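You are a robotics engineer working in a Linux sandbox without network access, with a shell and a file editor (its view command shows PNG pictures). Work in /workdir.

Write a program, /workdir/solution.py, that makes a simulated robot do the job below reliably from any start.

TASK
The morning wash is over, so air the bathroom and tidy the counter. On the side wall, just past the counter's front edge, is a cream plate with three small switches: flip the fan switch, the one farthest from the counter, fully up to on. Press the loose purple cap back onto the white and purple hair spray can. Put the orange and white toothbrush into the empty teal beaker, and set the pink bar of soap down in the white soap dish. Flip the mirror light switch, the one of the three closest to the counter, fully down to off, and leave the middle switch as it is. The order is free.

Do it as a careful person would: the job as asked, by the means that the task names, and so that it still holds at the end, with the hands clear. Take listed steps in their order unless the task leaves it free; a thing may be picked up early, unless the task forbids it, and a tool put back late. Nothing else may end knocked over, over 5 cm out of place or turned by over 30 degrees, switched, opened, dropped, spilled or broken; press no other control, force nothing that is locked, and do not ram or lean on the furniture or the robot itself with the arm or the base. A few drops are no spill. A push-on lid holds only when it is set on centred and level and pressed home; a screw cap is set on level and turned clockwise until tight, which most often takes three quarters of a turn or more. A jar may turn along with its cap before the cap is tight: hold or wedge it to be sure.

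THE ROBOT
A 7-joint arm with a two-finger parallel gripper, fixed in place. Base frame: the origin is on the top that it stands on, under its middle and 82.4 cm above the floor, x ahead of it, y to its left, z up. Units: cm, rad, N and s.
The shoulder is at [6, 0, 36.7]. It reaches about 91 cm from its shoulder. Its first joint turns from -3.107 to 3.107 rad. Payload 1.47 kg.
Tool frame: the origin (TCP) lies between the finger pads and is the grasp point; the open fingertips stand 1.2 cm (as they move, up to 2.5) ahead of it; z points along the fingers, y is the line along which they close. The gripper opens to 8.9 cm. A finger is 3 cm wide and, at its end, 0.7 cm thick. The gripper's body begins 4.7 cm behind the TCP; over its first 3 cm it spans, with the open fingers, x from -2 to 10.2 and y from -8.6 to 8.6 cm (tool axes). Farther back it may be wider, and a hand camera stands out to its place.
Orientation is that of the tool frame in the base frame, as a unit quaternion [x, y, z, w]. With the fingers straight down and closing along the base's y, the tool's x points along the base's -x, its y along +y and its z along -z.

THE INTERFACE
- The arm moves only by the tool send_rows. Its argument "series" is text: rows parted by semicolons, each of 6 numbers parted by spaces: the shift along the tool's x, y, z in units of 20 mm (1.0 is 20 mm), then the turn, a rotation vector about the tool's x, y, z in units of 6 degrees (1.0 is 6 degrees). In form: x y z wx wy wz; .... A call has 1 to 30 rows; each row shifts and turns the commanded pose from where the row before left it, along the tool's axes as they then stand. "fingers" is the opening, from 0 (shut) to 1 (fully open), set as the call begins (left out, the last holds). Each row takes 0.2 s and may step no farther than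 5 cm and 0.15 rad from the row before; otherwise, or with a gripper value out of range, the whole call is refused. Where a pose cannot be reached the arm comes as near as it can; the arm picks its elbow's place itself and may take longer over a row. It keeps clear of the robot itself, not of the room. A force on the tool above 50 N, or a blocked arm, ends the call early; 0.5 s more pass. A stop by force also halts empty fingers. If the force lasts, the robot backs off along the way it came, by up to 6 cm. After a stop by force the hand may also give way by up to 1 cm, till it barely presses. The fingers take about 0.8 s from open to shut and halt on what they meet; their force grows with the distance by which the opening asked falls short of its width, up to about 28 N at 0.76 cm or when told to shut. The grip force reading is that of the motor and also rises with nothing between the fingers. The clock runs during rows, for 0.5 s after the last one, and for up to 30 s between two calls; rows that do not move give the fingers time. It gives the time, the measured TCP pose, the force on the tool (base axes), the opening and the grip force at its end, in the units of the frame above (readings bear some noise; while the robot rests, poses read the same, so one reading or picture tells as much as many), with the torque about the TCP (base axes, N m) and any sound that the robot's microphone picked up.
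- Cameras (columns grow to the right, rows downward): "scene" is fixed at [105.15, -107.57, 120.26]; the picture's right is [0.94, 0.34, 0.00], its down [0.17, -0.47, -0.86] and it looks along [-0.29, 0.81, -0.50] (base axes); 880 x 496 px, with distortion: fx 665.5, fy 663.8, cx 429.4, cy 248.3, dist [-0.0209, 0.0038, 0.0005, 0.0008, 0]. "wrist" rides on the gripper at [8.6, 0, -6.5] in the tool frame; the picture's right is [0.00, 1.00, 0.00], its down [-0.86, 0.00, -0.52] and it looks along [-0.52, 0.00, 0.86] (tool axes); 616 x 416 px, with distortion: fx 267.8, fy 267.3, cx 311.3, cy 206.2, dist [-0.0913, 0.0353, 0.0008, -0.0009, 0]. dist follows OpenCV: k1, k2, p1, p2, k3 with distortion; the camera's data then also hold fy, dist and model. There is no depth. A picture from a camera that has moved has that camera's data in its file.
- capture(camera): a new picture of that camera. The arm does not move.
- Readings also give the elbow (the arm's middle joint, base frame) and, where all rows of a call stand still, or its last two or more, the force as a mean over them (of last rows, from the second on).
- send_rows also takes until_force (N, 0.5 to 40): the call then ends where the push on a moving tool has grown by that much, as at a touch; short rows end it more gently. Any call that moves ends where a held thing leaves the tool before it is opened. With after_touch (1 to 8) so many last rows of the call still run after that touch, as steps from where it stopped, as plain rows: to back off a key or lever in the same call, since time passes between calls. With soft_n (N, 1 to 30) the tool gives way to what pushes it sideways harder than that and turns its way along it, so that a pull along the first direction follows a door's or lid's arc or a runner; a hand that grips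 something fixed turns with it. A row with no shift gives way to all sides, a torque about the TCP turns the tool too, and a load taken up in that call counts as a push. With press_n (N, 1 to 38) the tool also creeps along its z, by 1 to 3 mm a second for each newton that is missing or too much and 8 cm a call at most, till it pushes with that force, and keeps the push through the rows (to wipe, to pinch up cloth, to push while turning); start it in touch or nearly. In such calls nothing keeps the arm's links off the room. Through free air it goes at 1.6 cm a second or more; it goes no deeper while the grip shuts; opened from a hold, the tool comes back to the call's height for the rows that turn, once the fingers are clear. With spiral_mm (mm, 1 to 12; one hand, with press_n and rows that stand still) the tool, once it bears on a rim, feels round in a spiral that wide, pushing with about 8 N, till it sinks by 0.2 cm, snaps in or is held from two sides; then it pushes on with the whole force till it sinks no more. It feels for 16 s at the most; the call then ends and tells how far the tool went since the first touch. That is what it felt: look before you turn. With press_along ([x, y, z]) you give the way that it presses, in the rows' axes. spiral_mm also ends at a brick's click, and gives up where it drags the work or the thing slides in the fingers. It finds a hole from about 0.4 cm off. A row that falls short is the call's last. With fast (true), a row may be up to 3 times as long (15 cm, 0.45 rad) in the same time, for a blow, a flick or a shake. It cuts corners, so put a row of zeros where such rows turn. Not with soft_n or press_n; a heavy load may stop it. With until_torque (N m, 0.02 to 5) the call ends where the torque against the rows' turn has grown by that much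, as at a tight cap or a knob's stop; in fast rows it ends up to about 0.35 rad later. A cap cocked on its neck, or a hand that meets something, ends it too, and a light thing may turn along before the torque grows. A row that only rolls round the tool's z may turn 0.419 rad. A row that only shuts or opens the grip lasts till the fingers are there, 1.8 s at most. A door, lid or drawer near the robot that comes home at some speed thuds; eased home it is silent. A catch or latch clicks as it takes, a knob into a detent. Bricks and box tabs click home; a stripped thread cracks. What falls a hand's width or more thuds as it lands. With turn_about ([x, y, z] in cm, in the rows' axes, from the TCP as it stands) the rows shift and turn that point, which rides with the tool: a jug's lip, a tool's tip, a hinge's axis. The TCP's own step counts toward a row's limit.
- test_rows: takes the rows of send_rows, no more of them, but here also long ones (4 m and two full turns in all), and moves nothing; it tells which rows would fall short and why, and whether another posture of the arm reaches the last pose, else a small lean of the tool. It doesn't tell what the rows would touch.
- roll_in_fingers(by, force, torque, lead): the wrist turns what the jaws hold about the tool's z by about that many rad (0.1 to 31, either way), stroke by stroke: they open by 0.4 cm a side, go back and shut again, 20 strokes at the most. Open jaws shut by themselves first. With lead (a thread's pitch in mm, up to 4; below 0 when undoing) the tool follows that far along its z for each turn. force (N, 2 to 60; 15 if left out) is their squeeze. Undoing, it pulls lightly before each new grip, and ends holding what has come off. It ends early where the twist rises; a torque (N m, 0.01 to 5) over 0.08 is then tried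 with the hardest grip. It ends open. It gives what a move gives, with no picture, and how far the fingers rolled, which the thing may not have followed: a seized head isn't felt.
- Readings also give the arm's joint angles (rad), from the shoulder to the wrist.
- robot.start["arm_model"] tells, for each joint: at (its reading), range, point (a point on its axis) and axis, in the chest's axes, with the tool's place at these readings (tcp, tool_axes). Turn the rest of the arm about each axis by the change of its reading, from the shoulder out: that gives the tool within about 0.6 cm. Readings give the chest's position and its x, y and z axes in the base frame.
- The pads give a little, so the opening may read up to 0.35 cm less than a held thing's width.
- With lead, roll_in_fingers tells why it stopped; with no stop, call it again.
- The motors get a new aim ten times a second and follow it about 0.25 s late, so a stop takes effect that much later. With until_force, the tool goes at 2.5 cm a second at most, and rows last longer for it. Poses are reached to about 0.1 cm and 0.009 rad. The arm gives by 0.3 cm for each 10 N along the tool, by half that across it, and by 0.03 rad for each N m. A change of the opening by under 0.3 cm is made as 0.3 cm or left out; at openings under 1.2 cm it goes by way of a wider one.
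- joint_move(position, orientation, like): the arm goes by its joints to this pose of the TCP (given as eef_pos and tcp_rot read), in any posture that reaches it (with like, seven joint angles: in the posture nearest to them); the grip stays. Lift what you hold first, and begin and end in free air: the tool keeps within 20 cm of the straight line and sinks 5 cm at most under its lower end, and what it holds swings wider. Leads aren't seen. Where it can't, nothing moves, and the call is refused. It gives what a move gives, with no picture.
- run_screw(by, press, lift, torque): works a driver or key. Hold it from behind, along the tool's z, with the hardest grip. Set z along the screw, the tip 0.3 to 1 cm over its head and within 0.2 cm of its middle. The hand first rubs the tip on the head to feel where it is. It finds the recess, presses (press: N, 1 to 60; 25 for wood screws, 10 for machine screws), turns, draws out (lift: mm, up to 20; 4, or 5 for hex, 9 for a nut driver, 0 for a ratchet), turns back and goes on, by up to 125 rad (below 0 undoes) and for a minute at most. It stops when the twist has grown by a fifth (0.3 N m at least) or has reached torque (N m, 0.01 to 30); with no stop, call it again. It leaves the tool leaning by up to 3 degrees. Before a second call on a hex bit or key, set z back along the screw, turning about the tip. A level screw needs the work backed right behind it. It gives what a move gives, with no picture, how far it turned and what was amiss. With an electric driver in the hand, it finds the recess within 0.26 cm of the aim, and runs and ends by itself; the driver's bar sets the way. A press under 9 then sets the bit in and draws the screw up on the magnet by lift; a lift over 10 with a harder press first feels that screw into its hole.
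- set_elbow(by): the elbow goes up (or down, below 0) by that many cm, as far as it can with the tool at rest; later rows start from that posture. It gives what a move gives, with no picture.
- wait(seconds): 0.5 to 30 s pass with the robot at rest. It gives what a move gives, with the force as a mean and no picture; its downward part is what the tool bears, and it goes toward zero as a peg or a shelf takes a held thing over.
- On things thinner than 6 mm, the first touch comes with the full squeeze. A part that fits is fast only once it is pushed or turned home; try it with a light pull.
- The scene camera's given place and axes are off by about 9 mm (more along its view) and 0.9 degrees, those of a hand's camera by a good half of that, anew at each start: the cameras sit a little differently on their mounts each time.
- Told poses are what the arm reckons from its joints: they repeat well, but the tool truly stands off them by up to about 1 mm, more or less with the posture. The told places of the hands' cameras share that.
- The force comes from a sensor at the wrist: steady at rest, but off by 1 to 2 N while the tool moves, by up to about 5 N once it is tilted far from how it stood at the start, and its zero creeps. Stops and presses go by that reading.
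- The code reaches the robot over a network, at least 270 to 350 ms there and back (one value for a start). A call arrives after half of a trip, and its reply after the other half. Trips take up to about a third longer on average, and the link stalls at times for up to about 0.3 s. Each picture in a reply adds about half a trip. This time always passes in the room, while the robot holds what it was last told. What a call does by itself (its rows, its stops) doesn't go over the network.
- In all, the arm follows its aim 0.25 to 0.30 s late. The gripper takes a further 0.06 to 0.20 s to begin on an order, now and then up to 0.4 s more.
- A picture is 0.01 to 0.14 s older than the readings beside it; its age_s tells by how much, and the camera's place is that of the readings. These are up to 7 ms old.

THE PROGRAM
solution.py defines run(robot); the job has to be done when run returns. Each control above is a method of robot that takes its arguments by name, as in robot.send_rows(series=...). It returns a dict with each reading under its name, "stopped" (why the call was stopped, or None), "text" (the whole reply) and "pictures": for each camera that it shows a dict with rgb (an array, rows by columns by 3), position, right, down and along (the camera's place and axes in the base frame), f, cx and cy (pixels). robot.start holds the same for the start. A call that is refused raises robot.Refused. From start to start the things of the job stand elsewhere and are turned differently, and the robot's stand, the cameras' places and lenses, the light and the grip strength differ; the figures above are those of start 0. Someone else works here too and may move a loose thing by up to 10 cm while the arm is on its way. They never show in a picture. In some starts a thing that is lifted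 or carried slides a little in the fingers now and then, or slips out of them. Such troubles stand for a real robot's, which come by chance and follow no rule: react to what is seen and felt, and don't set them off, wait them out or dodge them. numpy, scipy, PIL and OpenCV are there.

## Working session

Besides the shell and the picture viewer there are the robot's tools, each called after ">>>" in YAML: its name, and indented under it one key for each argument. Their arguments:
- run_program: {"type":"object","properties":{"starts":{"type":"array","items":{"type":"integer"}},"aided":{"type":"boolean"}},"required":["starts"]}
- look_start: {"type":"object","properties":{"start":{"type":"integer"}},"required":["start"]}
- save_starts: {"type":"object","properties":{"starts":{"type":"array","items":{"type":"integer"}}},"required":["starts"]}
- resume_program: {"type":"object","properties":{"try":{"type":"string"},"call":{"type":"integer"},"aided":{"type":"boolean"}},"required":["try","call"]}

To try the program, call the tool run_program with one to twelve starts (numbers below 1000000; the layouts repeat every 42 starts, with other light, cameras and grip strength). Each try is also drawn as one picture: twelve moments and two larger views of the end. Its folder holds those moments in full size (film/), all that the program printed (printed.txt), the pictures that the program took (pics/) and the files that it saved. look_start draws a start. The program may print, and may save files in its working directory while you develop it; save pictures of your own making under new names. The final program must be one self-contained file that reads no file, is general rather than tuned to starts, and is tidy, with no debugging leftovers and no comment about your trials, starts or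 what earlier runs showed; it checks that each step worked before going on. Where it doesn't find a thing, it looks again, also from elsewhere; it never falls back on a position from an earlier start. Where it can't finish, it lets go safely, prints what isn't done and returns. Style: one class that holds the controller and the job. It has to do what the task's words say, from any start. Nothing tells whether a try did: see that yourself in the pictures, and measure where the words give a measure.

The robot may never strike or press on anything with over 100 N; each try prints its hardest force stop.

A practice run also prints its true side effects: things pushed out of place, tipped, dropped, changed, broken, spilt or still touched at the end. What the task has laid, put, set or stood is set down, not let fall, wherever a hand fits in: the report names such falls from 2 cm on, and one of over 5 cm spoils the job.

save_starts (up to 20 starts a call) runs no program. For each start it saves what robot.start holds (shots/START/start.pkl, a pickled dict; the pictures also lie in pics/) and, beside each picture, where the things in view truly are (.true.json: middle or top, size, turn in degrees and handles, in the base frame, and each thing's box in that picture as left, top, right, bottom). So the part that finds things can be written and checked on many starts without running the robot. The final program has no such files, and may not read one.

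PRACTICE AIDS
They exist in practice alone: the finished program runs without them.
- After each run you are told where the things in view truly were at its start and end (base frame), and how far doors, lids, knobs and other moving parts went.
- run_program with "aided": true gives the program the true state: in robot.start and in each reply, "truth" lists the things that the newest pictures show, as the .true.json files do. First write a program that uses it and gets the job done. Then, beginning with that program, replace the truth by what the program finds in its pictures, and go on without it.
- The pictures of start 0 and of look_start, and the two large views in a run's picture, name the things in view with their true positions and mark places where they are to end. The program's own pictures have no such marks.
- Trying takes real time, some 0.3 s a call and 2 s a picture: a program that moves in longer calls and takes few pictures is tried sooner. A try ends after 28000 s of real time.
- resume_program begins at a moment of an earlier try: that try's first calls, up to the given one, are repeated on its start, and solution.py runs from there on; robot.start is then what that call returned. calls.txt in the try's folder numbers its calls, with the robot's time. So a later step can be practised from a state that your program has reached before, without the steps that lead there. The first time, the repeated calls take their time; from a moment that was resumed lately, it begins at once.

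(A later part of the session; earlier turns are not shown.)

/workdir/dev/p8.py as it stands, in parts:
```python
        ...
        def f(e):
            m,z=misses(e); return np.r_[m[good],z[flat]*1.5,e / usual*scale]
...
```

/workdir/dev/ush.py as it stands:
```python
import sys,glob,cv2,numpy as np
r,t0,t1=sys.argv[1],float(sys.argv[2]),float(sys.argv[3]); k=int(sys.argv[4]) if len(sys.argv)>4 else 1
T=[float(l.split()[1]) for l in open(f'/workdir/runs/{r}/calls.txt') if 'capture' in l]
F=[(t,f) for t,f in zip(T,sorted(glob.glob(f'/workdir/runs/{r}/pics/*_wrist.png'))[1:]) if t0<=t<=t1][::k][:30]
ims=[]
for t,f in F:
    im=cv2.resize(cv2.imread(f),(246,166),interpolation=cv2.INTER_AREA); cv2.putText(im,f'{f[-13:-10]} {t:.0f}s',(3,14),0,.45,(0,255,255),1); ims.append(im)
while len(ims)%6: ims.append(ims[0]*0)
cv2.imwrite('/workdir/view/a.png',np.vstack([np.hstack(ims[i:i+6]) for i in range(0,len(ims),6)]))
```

```bash
cd /workdir; cat solution.py | sed -n 1000,1480p
```

```text
        cost = self.effort(tools, (RELEASE_GAP if home else APPROACH_GAP)[name], around if name == "brush" else beside,
                           CRUISE - CAP_SEAT * (home and name == "cap"))
        cost[abs(tools[1][:, 2, 1]) > 0.05] = np.inf
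        return (cost + 0.5 * (1 + tools[1][:, 2, 2]) ** 2).reshape(len(holds[0]), -1)

    def homing(self, name, things):
        """For each hold, how hard it is to put the thing away with it."""
        holds, cost = self.holds(name)
        if name == "brush":
            cost = np.where(holds[0][:, 0] + 1.8 * holds[1][:, 0, 2] > 2.2, cost, np.inf)
        ok = np.isfinite(cost)
        cost[ok] += self.handling(name, things, self.homes(name, things), picked(holds, ok), True).min(1)
        return cost

    def picking(self, name, things):
        """For each hold, how hard it is to take the thing with it, and the thing's pose that goes with that."""
        starts = self.alike(name, things[name])
        cost = self.handling(name, things, starts, self.holds(kind_of(name, things[name]))[0])
        if self.clearance(*stacked([things[name]]), thing_balls(name), {}, floor=False)[0] < -0.2:
            cost += np.inf
        return cost.min(1), picked(starts, cost.argmin(1))

    def fits(self, name, poses, things):
        """The room that a thing has in each pose on the counter: from the others, and from the counter's edge."""
        around = {other: pose for other, pose in things.items() if other != name}
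        from_edge = (poses[0] - self.room[0]) @ self.room[1][:, 1] - COUNTER_EDGE
        return np.minimum(self.clearance(*poses, thing_balls(name), around, floor=False), from_edge - 3.5)

    def free_spots(self, name, any_way_up=False):
        """Poses in which a thing could be laid down, at the few most open spots of the counter."""
        x, y = grid(np.arange(-80, -5, 2.0), np.arange(COUNTER_EDGE + 6, 41, 2.0))
        p = self.room[0] + np.c_[x, y, 0 * x] @ self.room[1].T
        radius = np.linalg.norm((p - SHOULDER) * FLAT, axis=1)
        worth = (np.minimum(self.distance(p + UP, self.others(name)), 7) + np.minimum(y - COUNTER_EDGE, 12) / 2
                 + np.minimum(self.distance(p + 9 * UP, self.others(name)), 13) - abs(radius - 48) / 6)
        unseen = [(place, 20) for other, place in self.last_seen.items() if other not in (name, *self.things)]
        for place, berth in unseen + [(pose[0] * FLAT, 10) for pose in self.balked]:
            worth -= np.clip(berth - np.linalg.norm(p - place, axis=1), 0, None)
        spots = []
        for _ in range(3):
            spots.append(p[worth.argmax()])
            worth[np.linalg.norm(p - spots[-1], axis=1) < 9] = -np.inf
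        i, yaw, tip = grid(np.arange(3), np.arange(18) * np.pi / 9, np.arange(4 if any_way_up else 1))
        poses = resting(name, np.array(spots)[i], yaw, tip)
        room = self.fits(name, poses, self.things)
        if room.max() <= 1.2:
            raise Setback(f"there is no free spot for the {name}")
        return picked(poses, room > 1.2)

    def shifts(self, name):
        """The poses to which a thing can be shifted along the counter; one that is to stay keeps near its origin."""
        start = self.things[name]
        length, angle = grid((5, 8, 12, 17) if name in HOME else (NUDGE,), np.arange(32) * np.pi / 16)
        steps = length[:, None] * spin(2, angle)[:, :, 0]
        if name not in HOME:
            steps += self.origins.get(name, start[0]) - start[0]
        R = np.tile(start[1], (len(steps), 1, 1))
        room = np.min([self.fits(name, (start[0] + share * steps, R), self.things) for share in (0.35, 0.7, 1)], 0)
        ok = room > min(0.6, self.fits(name, stacked([start]), self.things)[0])
        return list(zip(start[0] + steps[ok], R[ok]))

    def pushing(self, name, goal):
        """How hard it is to bring a flat thing to the goal with the shut fingers, and their pose in its frame.

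        They go behind the slippery soap, and onto the floor of the dish.
        """
        start, inside = self.things[name], name == "dish"
        way = unit((goal[0] - start[0]) @ start[1])
        behind, yaw, tilt = grid((0.0, -1.2) if inside else np.arange(4.5, 11), np.arange(12) * np.pi / 6,
                                 (0, 0.35, 0.7, 0.95, -0.35, -0.7, -0.95))
        R = pointing(np.arctan2(way[1], way[0]) + yaw, tilt)
        p = -behind[:, None] * way - R[:, :, 2] * (fingertip(0) - 0.8)
        p[:, 2] = (DISH_FLOOR if inside else 0.4) + fingertip(0) * np.cos(tilt) + 1.5 * abs(np.sin(tilt))
        cost = 0.1 * abs(behind) + 0.5 * tilt ** 2 + (not inside) * (abs(np.sin(2 * yaw)) + 0.5 * np.cos(yaw) ** 2)
        cost += self.effort(compose(start, (p, R)), 0, self.others(name) if inside else self.things, CRUISE)
        cost += self.effort(compose(goal, (p + 2 * way * (not inside), R)), 0, self.others(name), CRUISE)
        return cost.min() / 2, picked((p, R), cost.argmin())

    def righting(self, holds):
        """For each hold on a fallen cap, how hard it is to get it upright, and the pose to lay it down in first.

        Each move takes it across or end to end, and turns it over by a quarter at the most.
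        """
        spots = self.free_spots("cap", any_way_up=True)
        there = self.handling("cap", self.things, spots, holds)
        to_go = np.where(spots[1][:, 2, 2] > 0.9, 0, np.inf)
        for _ in range(2):
            to_go = np.minimum(to_go, 4 + (there + (there + to_go).min(1)[:, None]).min(0))
        return (there + to_go).min(1), picked(spots, (there + to_go).argmin(1))

    def plan(self, name):
        """The next move toward putting a thing away, as (what to do, to which thing, its pose, the hold, the goal).

        Where the thing or its home is hemmed in, the move only makes room.
        """
        fallen = kind_of(name, self.things[name]) != name
        holds, avoid = self.holds(kind_of(name, self.things[name]))
        picking, starts = self.picking(name, self.things)
        homing, goals = self.righting(holds) if fallen else (self.homing(name, self.things), None)
        h = (picking + homing).argmin()
        cost, best = picking[h] + homing[h], (self.put_home, name, picked(starts, h), picked(holds, h))
        if fallen:
            best = self.lay_down, *best[1:], picked(goals, h)
        elif cost > 6 and np.isfinite(picking.min()) and np.isfinite(homing.min()):
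            spots = self.free_spots(name)
            there = self.handling(name, self.things, spots, holds)
            total = (picking + avoid)[:, None] + there + (there + homing[:, None]).min(0) + 1
            if total.min() < cost:
                h, s = np.unravel_index(total.argmin(), total.shape)
                cost, best = total.min(), (self.lay_down, name, picked(starts, h), picked(holds, h), picked(spots, s))
        for other in ("soap", "dish") if name == "soap" else ("beaker",):
            if cost < 9 or other not in self.things:
                continue
            options = []
            for goal in self.shifts(other):
                things = {**self.things, other: goal}
                after = self.picking(name, things)[0] + (self.homing(name, things) if other == "dish" else homing)
                options.append((after.min() + 0.015 * ((goal[0] - self.things[other][0]) ** 2).sum() + 2, goal))
            for after, goal in sorted(options, key=lambda option: option[0]):
                if after < cost:
                    extra, move = self.shifting(other, goal)
                    if after + extra < cost:
                        cost, best = after + extra, move
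        if not np.isfinite(cost):
            raise Setback(f"the hand has no room to bring the {name} to the {HOME[name]}")
        return best

    def shifting(self, name, goal):
        """How hard it is to shift a thing along the counter to the goal, and the move that does it."""
        if name not in ROUND:
            cost, hold = self.pushing(name, goal)
            return cost, (self.push, name, self.things[name], hold, goal)
        holds, avoid = self.holds(name)
        starts, goals = self.alike(name, self.things[name]), self.alike(name, goal)
        cost = avoid[:, None] + sum(self.handling(name, self.things, poses, holds) for poses in (starts, goals))
        h, i = np.unravel_index(cost.argmin(), cost.shape)
        return cost.min() / 2, (self.slide, name, picked(starts, i), picked(holds, h), picked(goals, i))

    # ---- Taking and setting down ----

    def check_plan(self, planned):
        """Look, and make sure that no thing stands clearly elsewhere than was planned for."""
        self.look()
        for name, (p, R) in planned.items():
            now = self.nearest_alike(name, self.things[name], R) if name in self.things else None
            if now is None or np.linalg.norm(now[0] - p) > 1.0 or np.linalg.norm(turn_between(R, now[1])) > 0.2:
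                raise Setback(f"the {name} is no longer where it was")

    def come_down(self, name, start, hold):
        """Bring the tool to just over its hold on a thing, looking on the way down. Gives the thing's pose."""
        planned = dict(self.things)
        self.travel(raised(compose(start, hold), CRUISE))
        for height in (9.0, 4.0, 1.0):
            self.check_plan(planned)
            start = self.nearest_alike(name, self.things[name], start[1])
            p, R = raised(compose(start, hold), height)
            self.move((p * FLAT + self.tool[0][2] * UP, R), (p, R))
        return start

    def touch_down(self, pose, touch=3.0):
        """Go down to a pose, and a little beyond, till something bears the tool. Gives how far over it that was."""
        if self.tool[0][2] < pose[0][2] + 1.4 or not self.glide(raised(pose, 1.2), pace=0.4, touch=touch + 1):
            self.glide(raised(pose, -1.2), pace=0.12, touch=touch)
        return self.tool[0][2] - pose[0][2]

    def take(self, name, start, hold):
        self.set_gap(APPROACH_GAP[name])
        start = self.come_down(name, start, hold)
        if name != "brush":
            self.move(compose(start, hold))
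        elif abs(self.touch_down(compose(start, hold))) > 0.6:
            self.balked.append(self.tool)
            raise Setback("the fingers did not get down to the counter beside the brush")
        self.set_gap(0)
        if not HELD_GAP[name][0] < self.gap < HELD_GAP[name][1]:
            self.balked.append(self.tool)
            self.set_gap(APPROACH_GAP[name])
            raise Setback(f"the fingers missed the {name}")
        self.held = name
        del self.things[name]
        self.grip = np.where([1, 0, 1], compose(invert(self.tool), start)[0], invert(hold)[0]), hold[1].T

    def tool_for(self, goal):
        """The tool's pose that puts the held thing at the goal."""
        return compose(goal, invert(self.grip))

    def let_go(self):
        """Open the fingers a little, leave the thing where it is and rise."""
        name, self.held = self.held, None
        self.things[name] = compose(self.tool, self.grip)
        self.set_gap(RELEASE_GAP[name])
        if name == "brush" and self.things[name][1][2, 0] > 0.7:
            p, R = self.tool
            self.glide((p - 4.5 * R[:, 2] + 2 * UP, R), pace=0.5, touch=6)
        self.rise()

    def leave_in_dish(self, load):
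        """Let the soap go in the dish, whose sloping walls leave the fingers little room to open.

        load is the upward force on the tool as it carried the soap. Unless that grows, the soap or the dish clings
        to the fingers: then they go back down, shut, and open a little higher.
        """
        down, self.held = self.tool, None
        self.things["soap"] = compose(down, self.grip)
        self.set_gap(RELEASE_GAP["soap"])
        for height in (0.7, 1.2):
            self.glide(raised(self.tool, 1.6), pace=0.3)
            if self.rest(1.5)[2] - load > 0.15:
                break
            self.touch_down(down)
            self.set_gap(0)
            self.glide(raised(down, height), pace=0.2)
            self.set_gap(RELEASE_GAP["soap"] + 0.15)
        self.rise()

    def set_down(self, goal):
        """Carry the held thing to a pose on the bare counter and leave it there."""
        planned = dict(self.things)
        self.travel(raised(self.tool_for(goal), CRUISE))
        for height in (9.0, 3.0):
            self.check_plan(planned)
            self.move(raised(self.tool_for(goal), height))
        if self.touch_down(self.tool_for(goal)) > 2.5:
            raise Setback(f"the {self.held} met something over the counter")
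        self.let_go()

    def free_hand(self):
        """Lay whatever the hand holds on a free spot of the counter."""
        if self.held:
            spots = self.free_spots(self.held, any_way_up=self.held == "cap")
            cost = self.handling(self.held, self.things, spots, stacked([invert(self.grip)]))[0]
            cost -= 30 * spots[1][:, 2, 2]
            if not np.isfinite(cost).any():
                raise Setback(f"there is no spot to lay the {self.held} down")
            self.set_down(picked(spots, cost.argmin()))

    # ---- The moves that a plan is made of ----

    def lay_down(self, name, start, hold, goal):
        self.take(name, start, hold)
        self.set_down(goal)

    def slide(self, name, start, hold, goal):
        self.take(name, start, hold)
        self.origins.setdefault(name, start[0])
        self.move(raised(self.tool, 0.5), raised(self.tool_for(goal), 0.5), pace=0.3, touch=10)
        self.touch_down(self.tool_for(goal))
        self.let_go()

    def push(self, name, start, hold, goal):
        self.set_gap(0)
        pose, shift = compose(self.come_down(name, start, hold), hold), goal[0] - start[0]
        if name == "dish":
            self.touch_down(pose)
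            self.origins.setdefault(name, start[0])
            # The fingers may slide over its floor, as far as its wall, before the dish comes along.
            for _ in range(3):
                self.bear_down((self.tool[0] + shift, self.tool[1]))
                likely = goal[0] - shift / 3, goal[1]
                seen, quality, share = self.fit(name, likely, [self.capture()], self.others(name))
                shift = goal[0] - seen[0]
                if quality < SEEN or share < 0.3 or np.linalg.norm(shift) < 0.5:
                    break
        else:
            self.move(pose)
            p, R = self.tool
            slack = self.clearance(*stacked([self.tool]), finger_balls(0), {name: self.things[name]}, floor=False)[0]
            self.glide((p + shift + slack * unit(shift), R), pace=0.4, touch=6)
            self.glide((self.tool[0] - unit(shift), R), pace=0.4, touch=6)
        self.things[name] = goal
        self.rise()

    def put_home(self, name, start, hold):
        self.take(name, start, hold)
        for tries_left in (2, 1, 0):
            try:
                load = self.bring_home(name)
                break
            except Setback:
                if self.held and tries_left and self.find(HOME[name]):
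                    self.find_missing()
                if not self.held or not tries_left or HOME[name] not in self.things:
                    raise
        if name == "cap":
            self.press_cap(load)
        if name == "soap":
            self.leave_in_dish(load)
        else:
            self.let_go()

    def bring_home(self, name):
        """Carry the held thing over its home and lower it till the home bears it.

        Gives the upward force on the tool as it was just before.
        """
        planned, home = dict(self.things), HOME[name]
        cost = self.handling(name, planned, self.homes(name, planned), stacked([invert(self.grip)]), True)[0]
        if not np.isfinite(cost.min()):
            raise Setback(f"the {name} can't be brought to the {home} as it is held")

        def over_home(height):
            return raised(self.tool_for(picked(self.homes(name, self.things), cost.argmin())), height)

        self.travel(over_home(CRUISE - CAP_SEAT * (name == "cap")))
        for height in {"cap": (4.5, 4.5), "soap": (9.0, 4.0, 4.0), "brush": (11.5, 11.5)}[name]:
            self.check_plan(planned)
            self.move(over_home(self.tool[0][2] - over_home(0)[0][2]), over_home(height))
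        load = self.rest(1.5)[2]
        # A thing that has slid down in the fingers comes to rest that much earlier. Only the cap has no room for doubt.
        sag = self.sag() if name == "cap" else {"soap": 1.4, "brush": 3.0}[name]
        off = self.seat_cap(over_home(0), sag) if name == "cap" else self.touch_down(over_home(0), 2.5)
        if not -0.6 < off < sag + 0.95:
            raise Setback(f"the {name} did not come to rest in its place")
        if name == "brush":
            self.check_beaker(off)
        return load

    def seat_cap(self, pose, sag):
        """Lower the cap over the can's top. Gives how far over the pose it comes to rest.

        Where its rim lands on the can instead and doesn't slide on under a light push, the torque tells on which
        side it bears, and the cap is moved that way.
        """
        for _ in range(7):
            force, torque = self.rest(1.0), np.array(self.reading["wrist_torque"])
            off = self.touch_down(pose, 2.5)
            if not 0.95 < off - sag < 4:
                break
            push = self.bear_down(*[self.tool] * 8) - force
            if self.tool[0][2] < pose[0][2] + off - 0.3:
                pose = self.tool[0] * FLAT + pose[0][2] * UP, pose[1]
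                self.glide(raised(self.tool, 0.3), pace=0.3)
                continue
            rim = self.tool[1] @ self.grip[0]
            twist = 100 * (np.array(self.reading["wrist_torque"]) - torque) - np.cross(rim, push)
            pose = pose[0] + unit(np.cross(UP, twist)) * (0.3 if off - sag < 2.6 else 0.7), pose[1]
            self.glide(raised(self.tool, 1.0), pace=0.3)
            self.move(raised(pose, off + 1.0), pace=0.2)
        return off

    def press_cap(self, load):
        """Press the cap home; once it is fast, the can comes along when the cap is lifted a little."""
        for push in (16, 23, 30):
            self.glide(raised(self.tool, -3), pace=0.15, touch=push)
            self.glide(raised(self.tool, 1.2), pace=0.2)
            self.cap_locked = load - self.rest(1.5)[2] > 0.55
            self.touch_down(raised(self.tool, -0.6), 2.5)
            if self.cap_locked:
                return
        raise Setback("the cap did not lock on the can")

    # ---- The switches ----

    def lever_push(self, lever, way):
        """The tool's pose that has the shut fingers' edge on a level with the lever's pivot; None if out of reach."""
        origin, axes = self.room
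        spot = origin + axes @ [-1.5, SWITCH_PITCH * lever, self.switch_height]
        yaw, pitch = grid(np.linspace(0, 1, 6), np.linspace(0, 0.32, 5))
        R = pointing(heading(axes) + yaw * wrap(bearing(spot) - heading(axes)), np.pi / 2 - pitch)
        p = spot - R @ [1.5 * way, 0, fingertip(0)]
        corners = np.array([(x, y, fingertip(0)) for x in (-1.5, 1.5) for y in (-0.7, 0.7)])
        room = -((p[:, None] + corners @ R.transpose(0, 2, 1) - origin) @ axes[:, 0]).max(1)
        cost = postures(p + 2 * UP, R, 121)[1] + postures(p - 2 * UP, R, 121)[1] - 4 * room
        return picked((p, R), cost.argmin()) if np.isfinite(cost.min()) else None

    def push_lever(self, pose, way):
        back = -unit(pose[1][:, 2] * FLAT)
        p, R = raised(pose, -1.9 * way)
        self.set_gap(0)
        self.travel((p + 8 * back, R))
        self.move((p + 2.5 * back, R))
        self.glide((p, R), pace=0.3, touch=8)
        self.glide(raised(pose, 0.3 * way), pace=0.12, touch=8)
        p = self.tool[0] - 0.3 * way * UP
        self.glide((p + 4 * back, R), pace=0.6)
        self.glide((p + 14 * back, R))

    def graze_lever(self, lever, way, aside):
        """Flip a lever that only the outer corner of a fingertip reaches, with the arm at full stretch."""
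        origin, axes = self.room
        self.set_gap(5.2)
        corner = np.array([-1.5, self.gap / 2 + 0.6, fingertip(self.gap)])
        off_axis = corner * FLAT
        line = unit((HAND[2] + corner[2]) * UP + unit(off_axis) * (np.linalg.norm(off_axis) - HAND[0]))
        toward = unit((origin + axes @ [-2.05, SWITCH_PITCH * lever + aside, 0] - SHOULDER) * FLAT)

        def stretched(height, distance):
            rise = self.switch_height + way * height - SHOULDER[2]
            ray = toward * np.sqrt(distance ** 2 - rise ** 2) + rise * UP
            R = frame(ray, UP - axes[:, 1]) @ frame(line, np.array([1.0, 0, 0])).T
            return SHOULDER + ray - R @ corner, R

        self.travel(stretched(-2.0, 86))
        self.glide(*[stretched(-2.0, d) for d in (90, 92, 93, 93.6)], pace=0.6)
        for _ in range(5):
            self.glide(stretched(-2.0, FULL_STRETCH + 0.1), pace=0.07)
            if np.linalg.norm(compose(self.tool, (corner, np.eye(3)))[0] - SHOULDER) > FULL_STRETCH - 0.02:
                break
        self.glide(*[stretched(h, FULL_STRETCH + 0.1) for h in np.linspace(-1.9, 0.8, 25)], touch=15)
        self.glide(*[stretched(0.8, d) for d in (93, 90, 84, 76)])

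    # ---- The job ----

    def flip(self, lever, way):
        """Flip the lever numbered 1 (nearest the counter) or -1 (farthest from it) up (1) or down (-1)."""
        asides = [0.1, 1.1, 0.6, 0.35, 0.85, 0.6]
        while self.lever_state(lever) != way:
            if not asides:
                raise Setback("the lever did not go over")
            pose, aside = self.lever_push(lever, way), asides.pop()
            if pose is None:
                self.graze_lever(lever, way, aside)
            else:
                self.push_lever(pose, way)

    def is_home(self, name):
        (p, R), home = self.things[name], self.things[HOME[name]]
        along, across, up = abs((p - home[0]) @ home[1])
        if name == "soap":
            return up > 0.5 and along < 1.6 and across < 1.2 and abs(R[:, 0] @ home[1][:, 1]) < 0.35
        return up > 5 and (name != "cap" or self.cap_locked)

    def put_away(self, name):
        """Bring a thing to its home, making room first where that is needed, and see that it is there."""
        for _ in range(8):
            self.find_missing()
            for needed in (name, HOME[name]):
                if needed not in self.things:
                    self.lost -= {name, HOME[name]}
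                    raise Setback(f"the {needed} is not to be seen")
            if self.is_home(name):
                self.stowed.add(name)
                return
            move, moved, *how = self.plan(name)
            move(moved, *how)
            self.find(moved)
        raise Setback(f"the {name} is not in its place")

    def attempt(self, step, *arguments, tries=6):
        """Do a step, starting it anew after a setback. Gives the last setback if it can't be done."""
        for _ in range(tries):
            try:
                self.free_hand()
                return step(*arguments)
            except Setback as setback:
                trouble = str(setback)
                with contextlib.suppress(Setback):
                    self.rise()
        return trouble

    def drop_off(self):
        """As a last resort, leave what the hand holds on whatever lies under it."""
        with contextlib.suppress(Setback):
            if self.held:
                self.glide((self.tool[0] * FLAT, self.tool[1]), pace=0.3, touch=3)
                self.let_go()

    def run(self):
        steps = {"the mirror light is not switched off": (self.flip, 1, -1),
                 "the fan is not switched on": (self.flip, -1, 1),
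                 "the soap is not in its dish": (self.put_away, "soap"),
                 "the cap is not on the can": (self.put_away, "cap"),
                 "the toothbrush is not in the beaker": (self.put_away, "brush")}
        lost = self.attempt(self.survey, tries=2)
        troubles = {undone: lost or self.attempt(*step) for undone, step in steps.items()}
        # Once more: the other steps may have made room for one that failed, or a thing may have been disturbed since.
        for undone, step in steps.items():
            if not lost and step[0] == self.put_away:
                troubles[undone] = self.attempt(*step, tries=3)
        if self.attempt(self.rise, tries=2):
            self.drop_off()
        report = [f"Not done: {undone}: {trouble}." for undone, trouble in troubles.items() if trouble]
        print("\n".join(report) or "The job is done.")


def run(robot):
    BathroomJob(robot).run()
```

```bash
cd /workdir; ls runs/059_start135; cat runs/059_start135/printed.txt; cat runs/059_start135/calls.txt | awk '{print $1,$2,$3,$4}' | tr '\n' ';' | cut -c1-6000; python3 dev/ush.py 059_start135 0 260 2
```

```text
calls.txt
film
film.png
pics
printed.txt
solution.py
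Not done: the soap is not in its dish: the hand has no room to bring the soap to the dish.
1 0.2 s capture;2 2.8 s joint_move;3 4.8 s joint_move;4 6.2 s wait;5 6.5 s capture;6 8.8 s joint_move;7 11.1 s joint_move;8 12.4 s wait;9 12.7 s capture;10 15.2 s joint_move;11 17.5 s joint_move;12 19.8 s joint_move;13 21.1 s wait;14 21.4 s capture;15 23.8 s joint_move;16 27.0 s joint_move;17 28.3 s wait;18 28.6 s capture;19 31.6 s joint_move;20 33.4 s joint_move;21 35.2 s joint_move;22 37.0 s joint_move;23 38.3 s wait;24 38.6 s capture;25 41.0 s joint_move;26 43.2 s joint_move;27 44.5 s wait;28 44.8 s capture;29 46.8 s joint_move;30 48.6 s joint_move;31 49.9 s wait;32 50.2 s capture;33 63.1 s joint_move;34 67.9 s joint_move;35 69.2 s wait;36 69.5 s capture;37 71.8 s send_rows;38 73.1 s wait;39 75.0 s joint_move;40 76.9 s joint_move;41 79.0 s joint_move;42 81.1 s joint_move;43 82.4 s wait;44 85.6 s send_rows;45 86.9 s wait;46 89.6 s send_rows;47 90.9 s wait;48 95.5 s send_rows;49 96.8 s wait;50 99.1 s send_rows;51 100.4 s wait;52 102.6 s send_rows;53 103.9 s wait;54 105.9 s joint_move;55 107.2 s wait;56 107.5 s capture;57 109.1 s joint_move;58 110.4 s wait;59 110.7 s capture;60 112.0 s send_rows;61 113.3 s wait;62 114.9 s joint_move;63 116.2 s wait;64 119.4 s send_rows;65 120.7 s wait;66 123.3 s send_rows;67 124.6 s wait;68 129.3 s send_rows;69 130.6 s wait;70 132.8 s send_rows;71 134.2 s wait;72 136.4 s send_rows;73 137.7 s wait;74 142.1 s joint_move;75 143.4 s wait;76 143.7 s capture;77 145.8 s send_rows;78 147.1 s wait;79 149.2 s joint_move;80 151.4 s joint_move;81 153.8 s joint_move;82 156.2 s joint_move;83 158.5 s joint_move;84 159.8 s wait;85 160.1 s capture;86 165.6 s send_rows;87 166.9 s wait;88 167.2 s capture;89 170.5 s send_rows;90 171.8 s wait;91 172.1 s capture;92 174.4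 s send_rows;93 175.7 s wait;94 178.1 s send_rows;95 179.4 s wait;96 181.1 s joint_move;97 182.8 s joint_move;98 184.5 s joint_move;99 186.2 s joint_move;100 187.5 s wait;101 187.8 s capture;102 204.2 s send_rows;103 205.5 s wait;104 207.6 s joint_move;105 209.6 s joint_move;106 211.7 s joint_move;107 213.0 s wait;108 213.3 s capture;109 218.8 s send_rows;110 220.1 s wait;111 220.4 s capture;112 224.0 s send_rows;113 225.3 s wait;114 225.6 s capture;115 228.1 s send_rows;116 229.4 s wait;117 230.7 s send_rows;118 232.0 s wait;119 233.9 s send_rows;120 235.2 s wait;121 237.3 s send_rows;122 238.6 s wait;123 241.7 s send_rows;124 243.0 s wait;125 245.8 s joint_move;126 247.2 s wait;127 247.5 s capture;128 250.5 s send_rows;129 251.8 s wait;130 252.1 s capture;131 253.6 s send_rows;132 254.9 s wait;133 257.2 s wait;134 257.5 s capture;135 259.5 s wait;136 262.1 s send_rows;137 263.4 s wait;138 266.5 s send_rows;139 267.8 s wait;140 271.3 s send_rows;141 272.6 s wait;142 274.6 s send_rows;143 275.9 s wait;144 278.2 s wait;145 281.7 s send_rows;146 283.1 s wait;147 284.3 s send_rows;148 285.6 s wait;149 287.6 s send_rows;150 288.9 s wait;151 290.2 s send_rows;152 291.5 s wait;153 292.9 s joint_move;154 294.2 s wait;155 294.5 s capture;156 297.1 s send_rows;157 298.4 s wait;158 300.2 s joint_move;159 301.5 s wait;160 301.8 s capture;161 307.3 s send_rows;162 308.6 s wait;163 308.9 s capture;164 312.2 s send_rows;165 313.5 s wait;166 313.9 s capture;167 316.3 s send_rows;168 317.6 s wait;169 320.8 s send_rows;170 322.1 s wait;171 323.5 s send_rows;172 324.8 s wait;173 326.9 s send_rows;174 328.2 s wait;175 331.2 s send_rows;176 332.5 s wait;177 334.5 s joint_move;178 336.4 s joint_move;179 338.3 s joint_move;180 339.6 s wait;181 339.9 s capture;182 345.0 s send_rows;183 346.3 s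 wait;184 346.6 s capture;185 350.3 s send_rows;186 351.6 s wait;187 353.4 s send_rows;188 354.8 s wait;189 357.8 s send_rows;190 359.1 s wait;191 360.6 s send_rows;192 361.9 s wait;193 363.9 s send_rows;194 365.2 s wait;195 368.2 s send_rows;196 369.6 s wait;197 371.3 s joint_move;198 373.1 s joint_move;199 374.4 s wait;200 374.7 s capture;201 376.4 s send_rows;202 377.7 s wait;203 379.6 s joint_move;204 381.6 s joint_move;205 382.9 s wait;206 383.2 s capture;207 388.7 s send_rows;208 390.0 s wait;209 391.0 s send_rows;210 392.3 s wait;211 392.6 s capture;212 396.2 s send_rows;213 397.5 s wait;214 397.8 s capture;215 400.3 s send_rows;216 401.6 s wait;217 404.7 s send_rows;218 406.0 s wait;219 407.4 s send_rows;220 408.7 s wait;221 410.8 s send_rows;222 412.1 s wait;223 415.1 s send_rows;224 416.4 s wait;225 418.0 s joint_move;226 419.5 s joint_move;227 421.1 s joint_move;228 422.6 s joint_move;229 423.9 s wait;230 424.2 s capture;231 428.6 s send_rows;232 429.9 s wait;233 430.2 s capture;234 431.6 s send_rows;235 432.9 s wait;236 435.2 s wait;237 441.3 s send_rows;238 442.6 s wait;239 446.0 s send_rows;240 447.3 s wait;241 447.6 s capture;242 449.2 s send_rows;243 450.5 s wait;244 453.8 s send_rows;245 455.1 s wait;246 456.3 s send_rows;247 457.6 s wait;248 459.0 s joint_move;249 460.6 s joint_move;250 462.0 s joint_move;251 463.4 s joint_move;252 464.7 s wait;253 465.0 s capture;
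```

View /workdir/view/a.png

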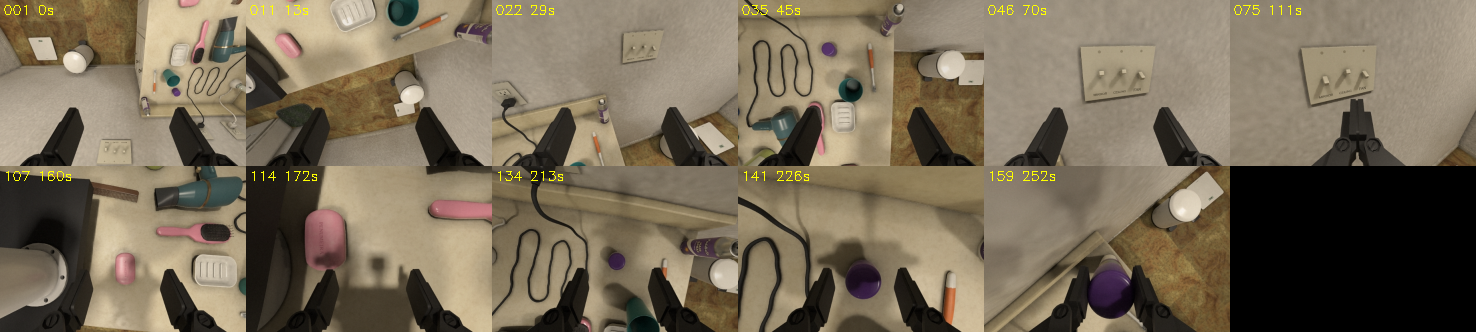

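View /workdir/runs/059_start135/film.png

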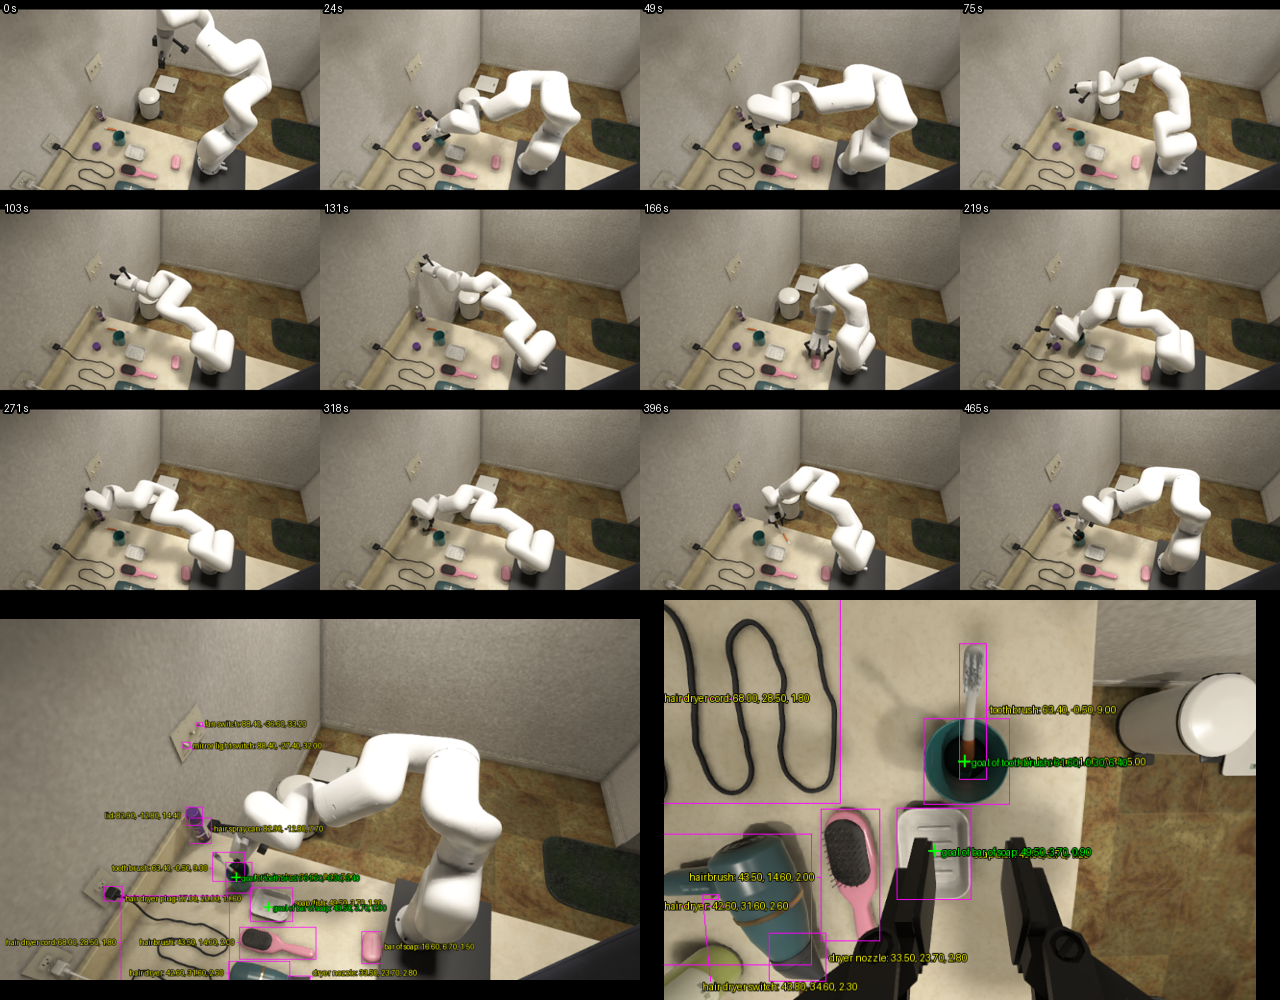

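```bash
cd /workdir; ls runs/059_start135/pics | head -60 | tr '\n' ' '; cat dev/show.py; python3 - <<'E'
import cv2,numpy as np,glob
fs=[f'runs/059_start135/pics/{n}_wrist.png' for n in ('107','111','114','125')]
import os
print([os.path.exists(f) for f in fs])
fs=sorted(glob.glob('runs/059_start135/pics/*_wrist.png'))
print([f[-13:-10] for f in fs])
E
cat mk.sh; cat dev/mc.py | head -120
```

```text
000_scene.json 000_scene.png 000_wrist.json 000_wrist.png 001_wrist.json 001_wrist.png 006_wrist.json 006_wrist.png 011_wrist.json 011_wrist.png 017_wrist.json 017_wrist.png 022_wrist.json 022_wrist.png 030_wrist.json 030_wrist.png 035_wrist.json 035_wrist.png 040_wrist.json 040_wrist.png 046_wrist.json 046_wrist.png 071_wrist.json 071_wrist.png 075_wrist.json 075_wrist.png 096_wrist.json 096_wrist.png 107_wrist.json 107_wrist.png 111_wrist.json 111_wrist.png 114_wrist.json 114_wrist.png 126_wrist.json 126_wrist.png 134_wrist.json 134_wrist.png 138_wrist.json 138_wrist.png 141_wrist.json 141_wrist.png 156_wrist.json 156_wrist.png 159_wrist.json 159_wrist.png 164_wrist.json 164_wrist.png 187_wrist.json 187_wrist.png 193_wrist.json 193_wrist.png 196_wrist.json 196_wrist.png 199_wrist.json 199_wrist.png 216_wrist.json 216_wrist.png 219_wrist.json 219_wrist.png import sys; sys.path.insert(0,'dev')
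from lib import *
L=pickle.load(open('runs/%s/log.pkl'%sys.argv[1],'rb'))
ims=[]
for i in map(int,sys.argv[2:]):
    e=L[i]
    class R: start={}
    j=BathroomJob(R); j.note=lambda *a:a[-1]; j.mount_error=e['mount']; j.room=e['room']; j.things=dict(e['things'])
    v=job_at(j,e); im=v.rgb[...,::-1].copy(); im[v.clear==0]//=2
    cv2.putText(im,'%d %s %.0f'%(i,e['name'],e['t']),(5,25),0,.9,(0,255,255),2); ims.append(cv2.resize(im,(430,290),interpolation=cv2.INTER_AREA))
while len(ims)%3: ims.append(ims[0]*0)
cv2.imwrite('view/a.png',np.vstack([np.hstack(ims[i:i+3]) for i in range(0,len(ims),3)]))
[True, True, True, False]
['000', '001', '006', '011', '017', '022', '030', '035', '040', '046', '071', '075', '096', '107', '111', '114', '126', '134', '138', '141', '156', '159', '164', '187', '193', '196', '199', '216', '219', '237', '243', '248', '252', '269', '272', '281', '294']
#!/bin/bash
cd /workdir; cat src/a_base.py src/b_see.py src/c_arm.py src/c2_look.py src/d_plan.py src/e_job.py dev/rec.py dev/watch.py "$@" > solution.py; python3 -m py_compile solution.py
# Monte-Carlo: thing dropped near its start; is there a plan?   usage: mc.py name n seed
from tp import *
import pickle
name,n,seed=sys.argv[1],int(sys.argv[2]),int(sys.argv[3]); rng=np.random.default_rng(seed)
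MOVER=seed>=100
def case(st,rng):
    j=job(st)
    done={'soap':[], 'cap':['soap'], 'brush':['soap','cap']}[name]
    for d in done: j.things[d]=picked(j.homes(d,j.things),0)
    p,R=j.things[name]
    while True:
        sp=p+rng.normal(0,5,3)*FLAT
        if MOVER:
            P=(p+rng.uniform(5,10)*spin(2,rng.uniform(0,6.283))[:,0],spin(2,rng.normal(0,.15))@R)
            if j.fits(name,stacked([P]),j.things)[0]>-2.5 and j.clearance(*stacked([P]),thing_balls(name),j.others(name),floor=False)[0]>.5: break
            continue
        P=resting('cap',sp,rng.uniform(0,6.28),rng.choice([1,1,1,2])) if name=='cap' else (sp,spin(2,rng.normal(0,.6))@R)
        inroom=(sp-j.room[0])@j.room[1]
        if j.clearance(*stacked([P]),thing_balls(name),j.others(name),floor=False)[0]>0 and inroom[1]>COUNTER_EDGE+1: break
    j.things[name]=P; return j
def solve(j):
    line=''
    for _ in range(6):
        try: do,m,s,h,g=(*j.plan(name),None)[:5]
        except Setback: return False,line+' NONE'
        line+=' %s%.1f'%('' if g is None else do.__name__+':'+m+':',j.notes[-1][-1])
        if g is None: return True,line
        if m=='can' and j.things['cap'][0][2]>5: j.things['cap']=raised(g,CAP_SEAT)
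        j.origins.setdefault(m,j.things[m][0]); j.things[m]=g
    return False,line+' LOOP'
if __name__=='__main__':
    bad=[]; ok=0; t=time.time(); moves={}
    for i in range(n):
        st=i%42; j=case(st,rng); T=dict(j.things); good,line=solve(j); ok+=good
        key=' '.join(w.rsplit(':',1)[0] for w in line.split() if ':' in w); moves[key]=moves.get(key,0)+1
        if not good: bad.append((st,T,j.room))
    print(name,'ok',ok,'of',n,'%.0fs'%(time.time()-t),moves); pickle.dump(bad,open('/tmp/bad_%s_%d.pkl'%(name,seed),'wb'))
```

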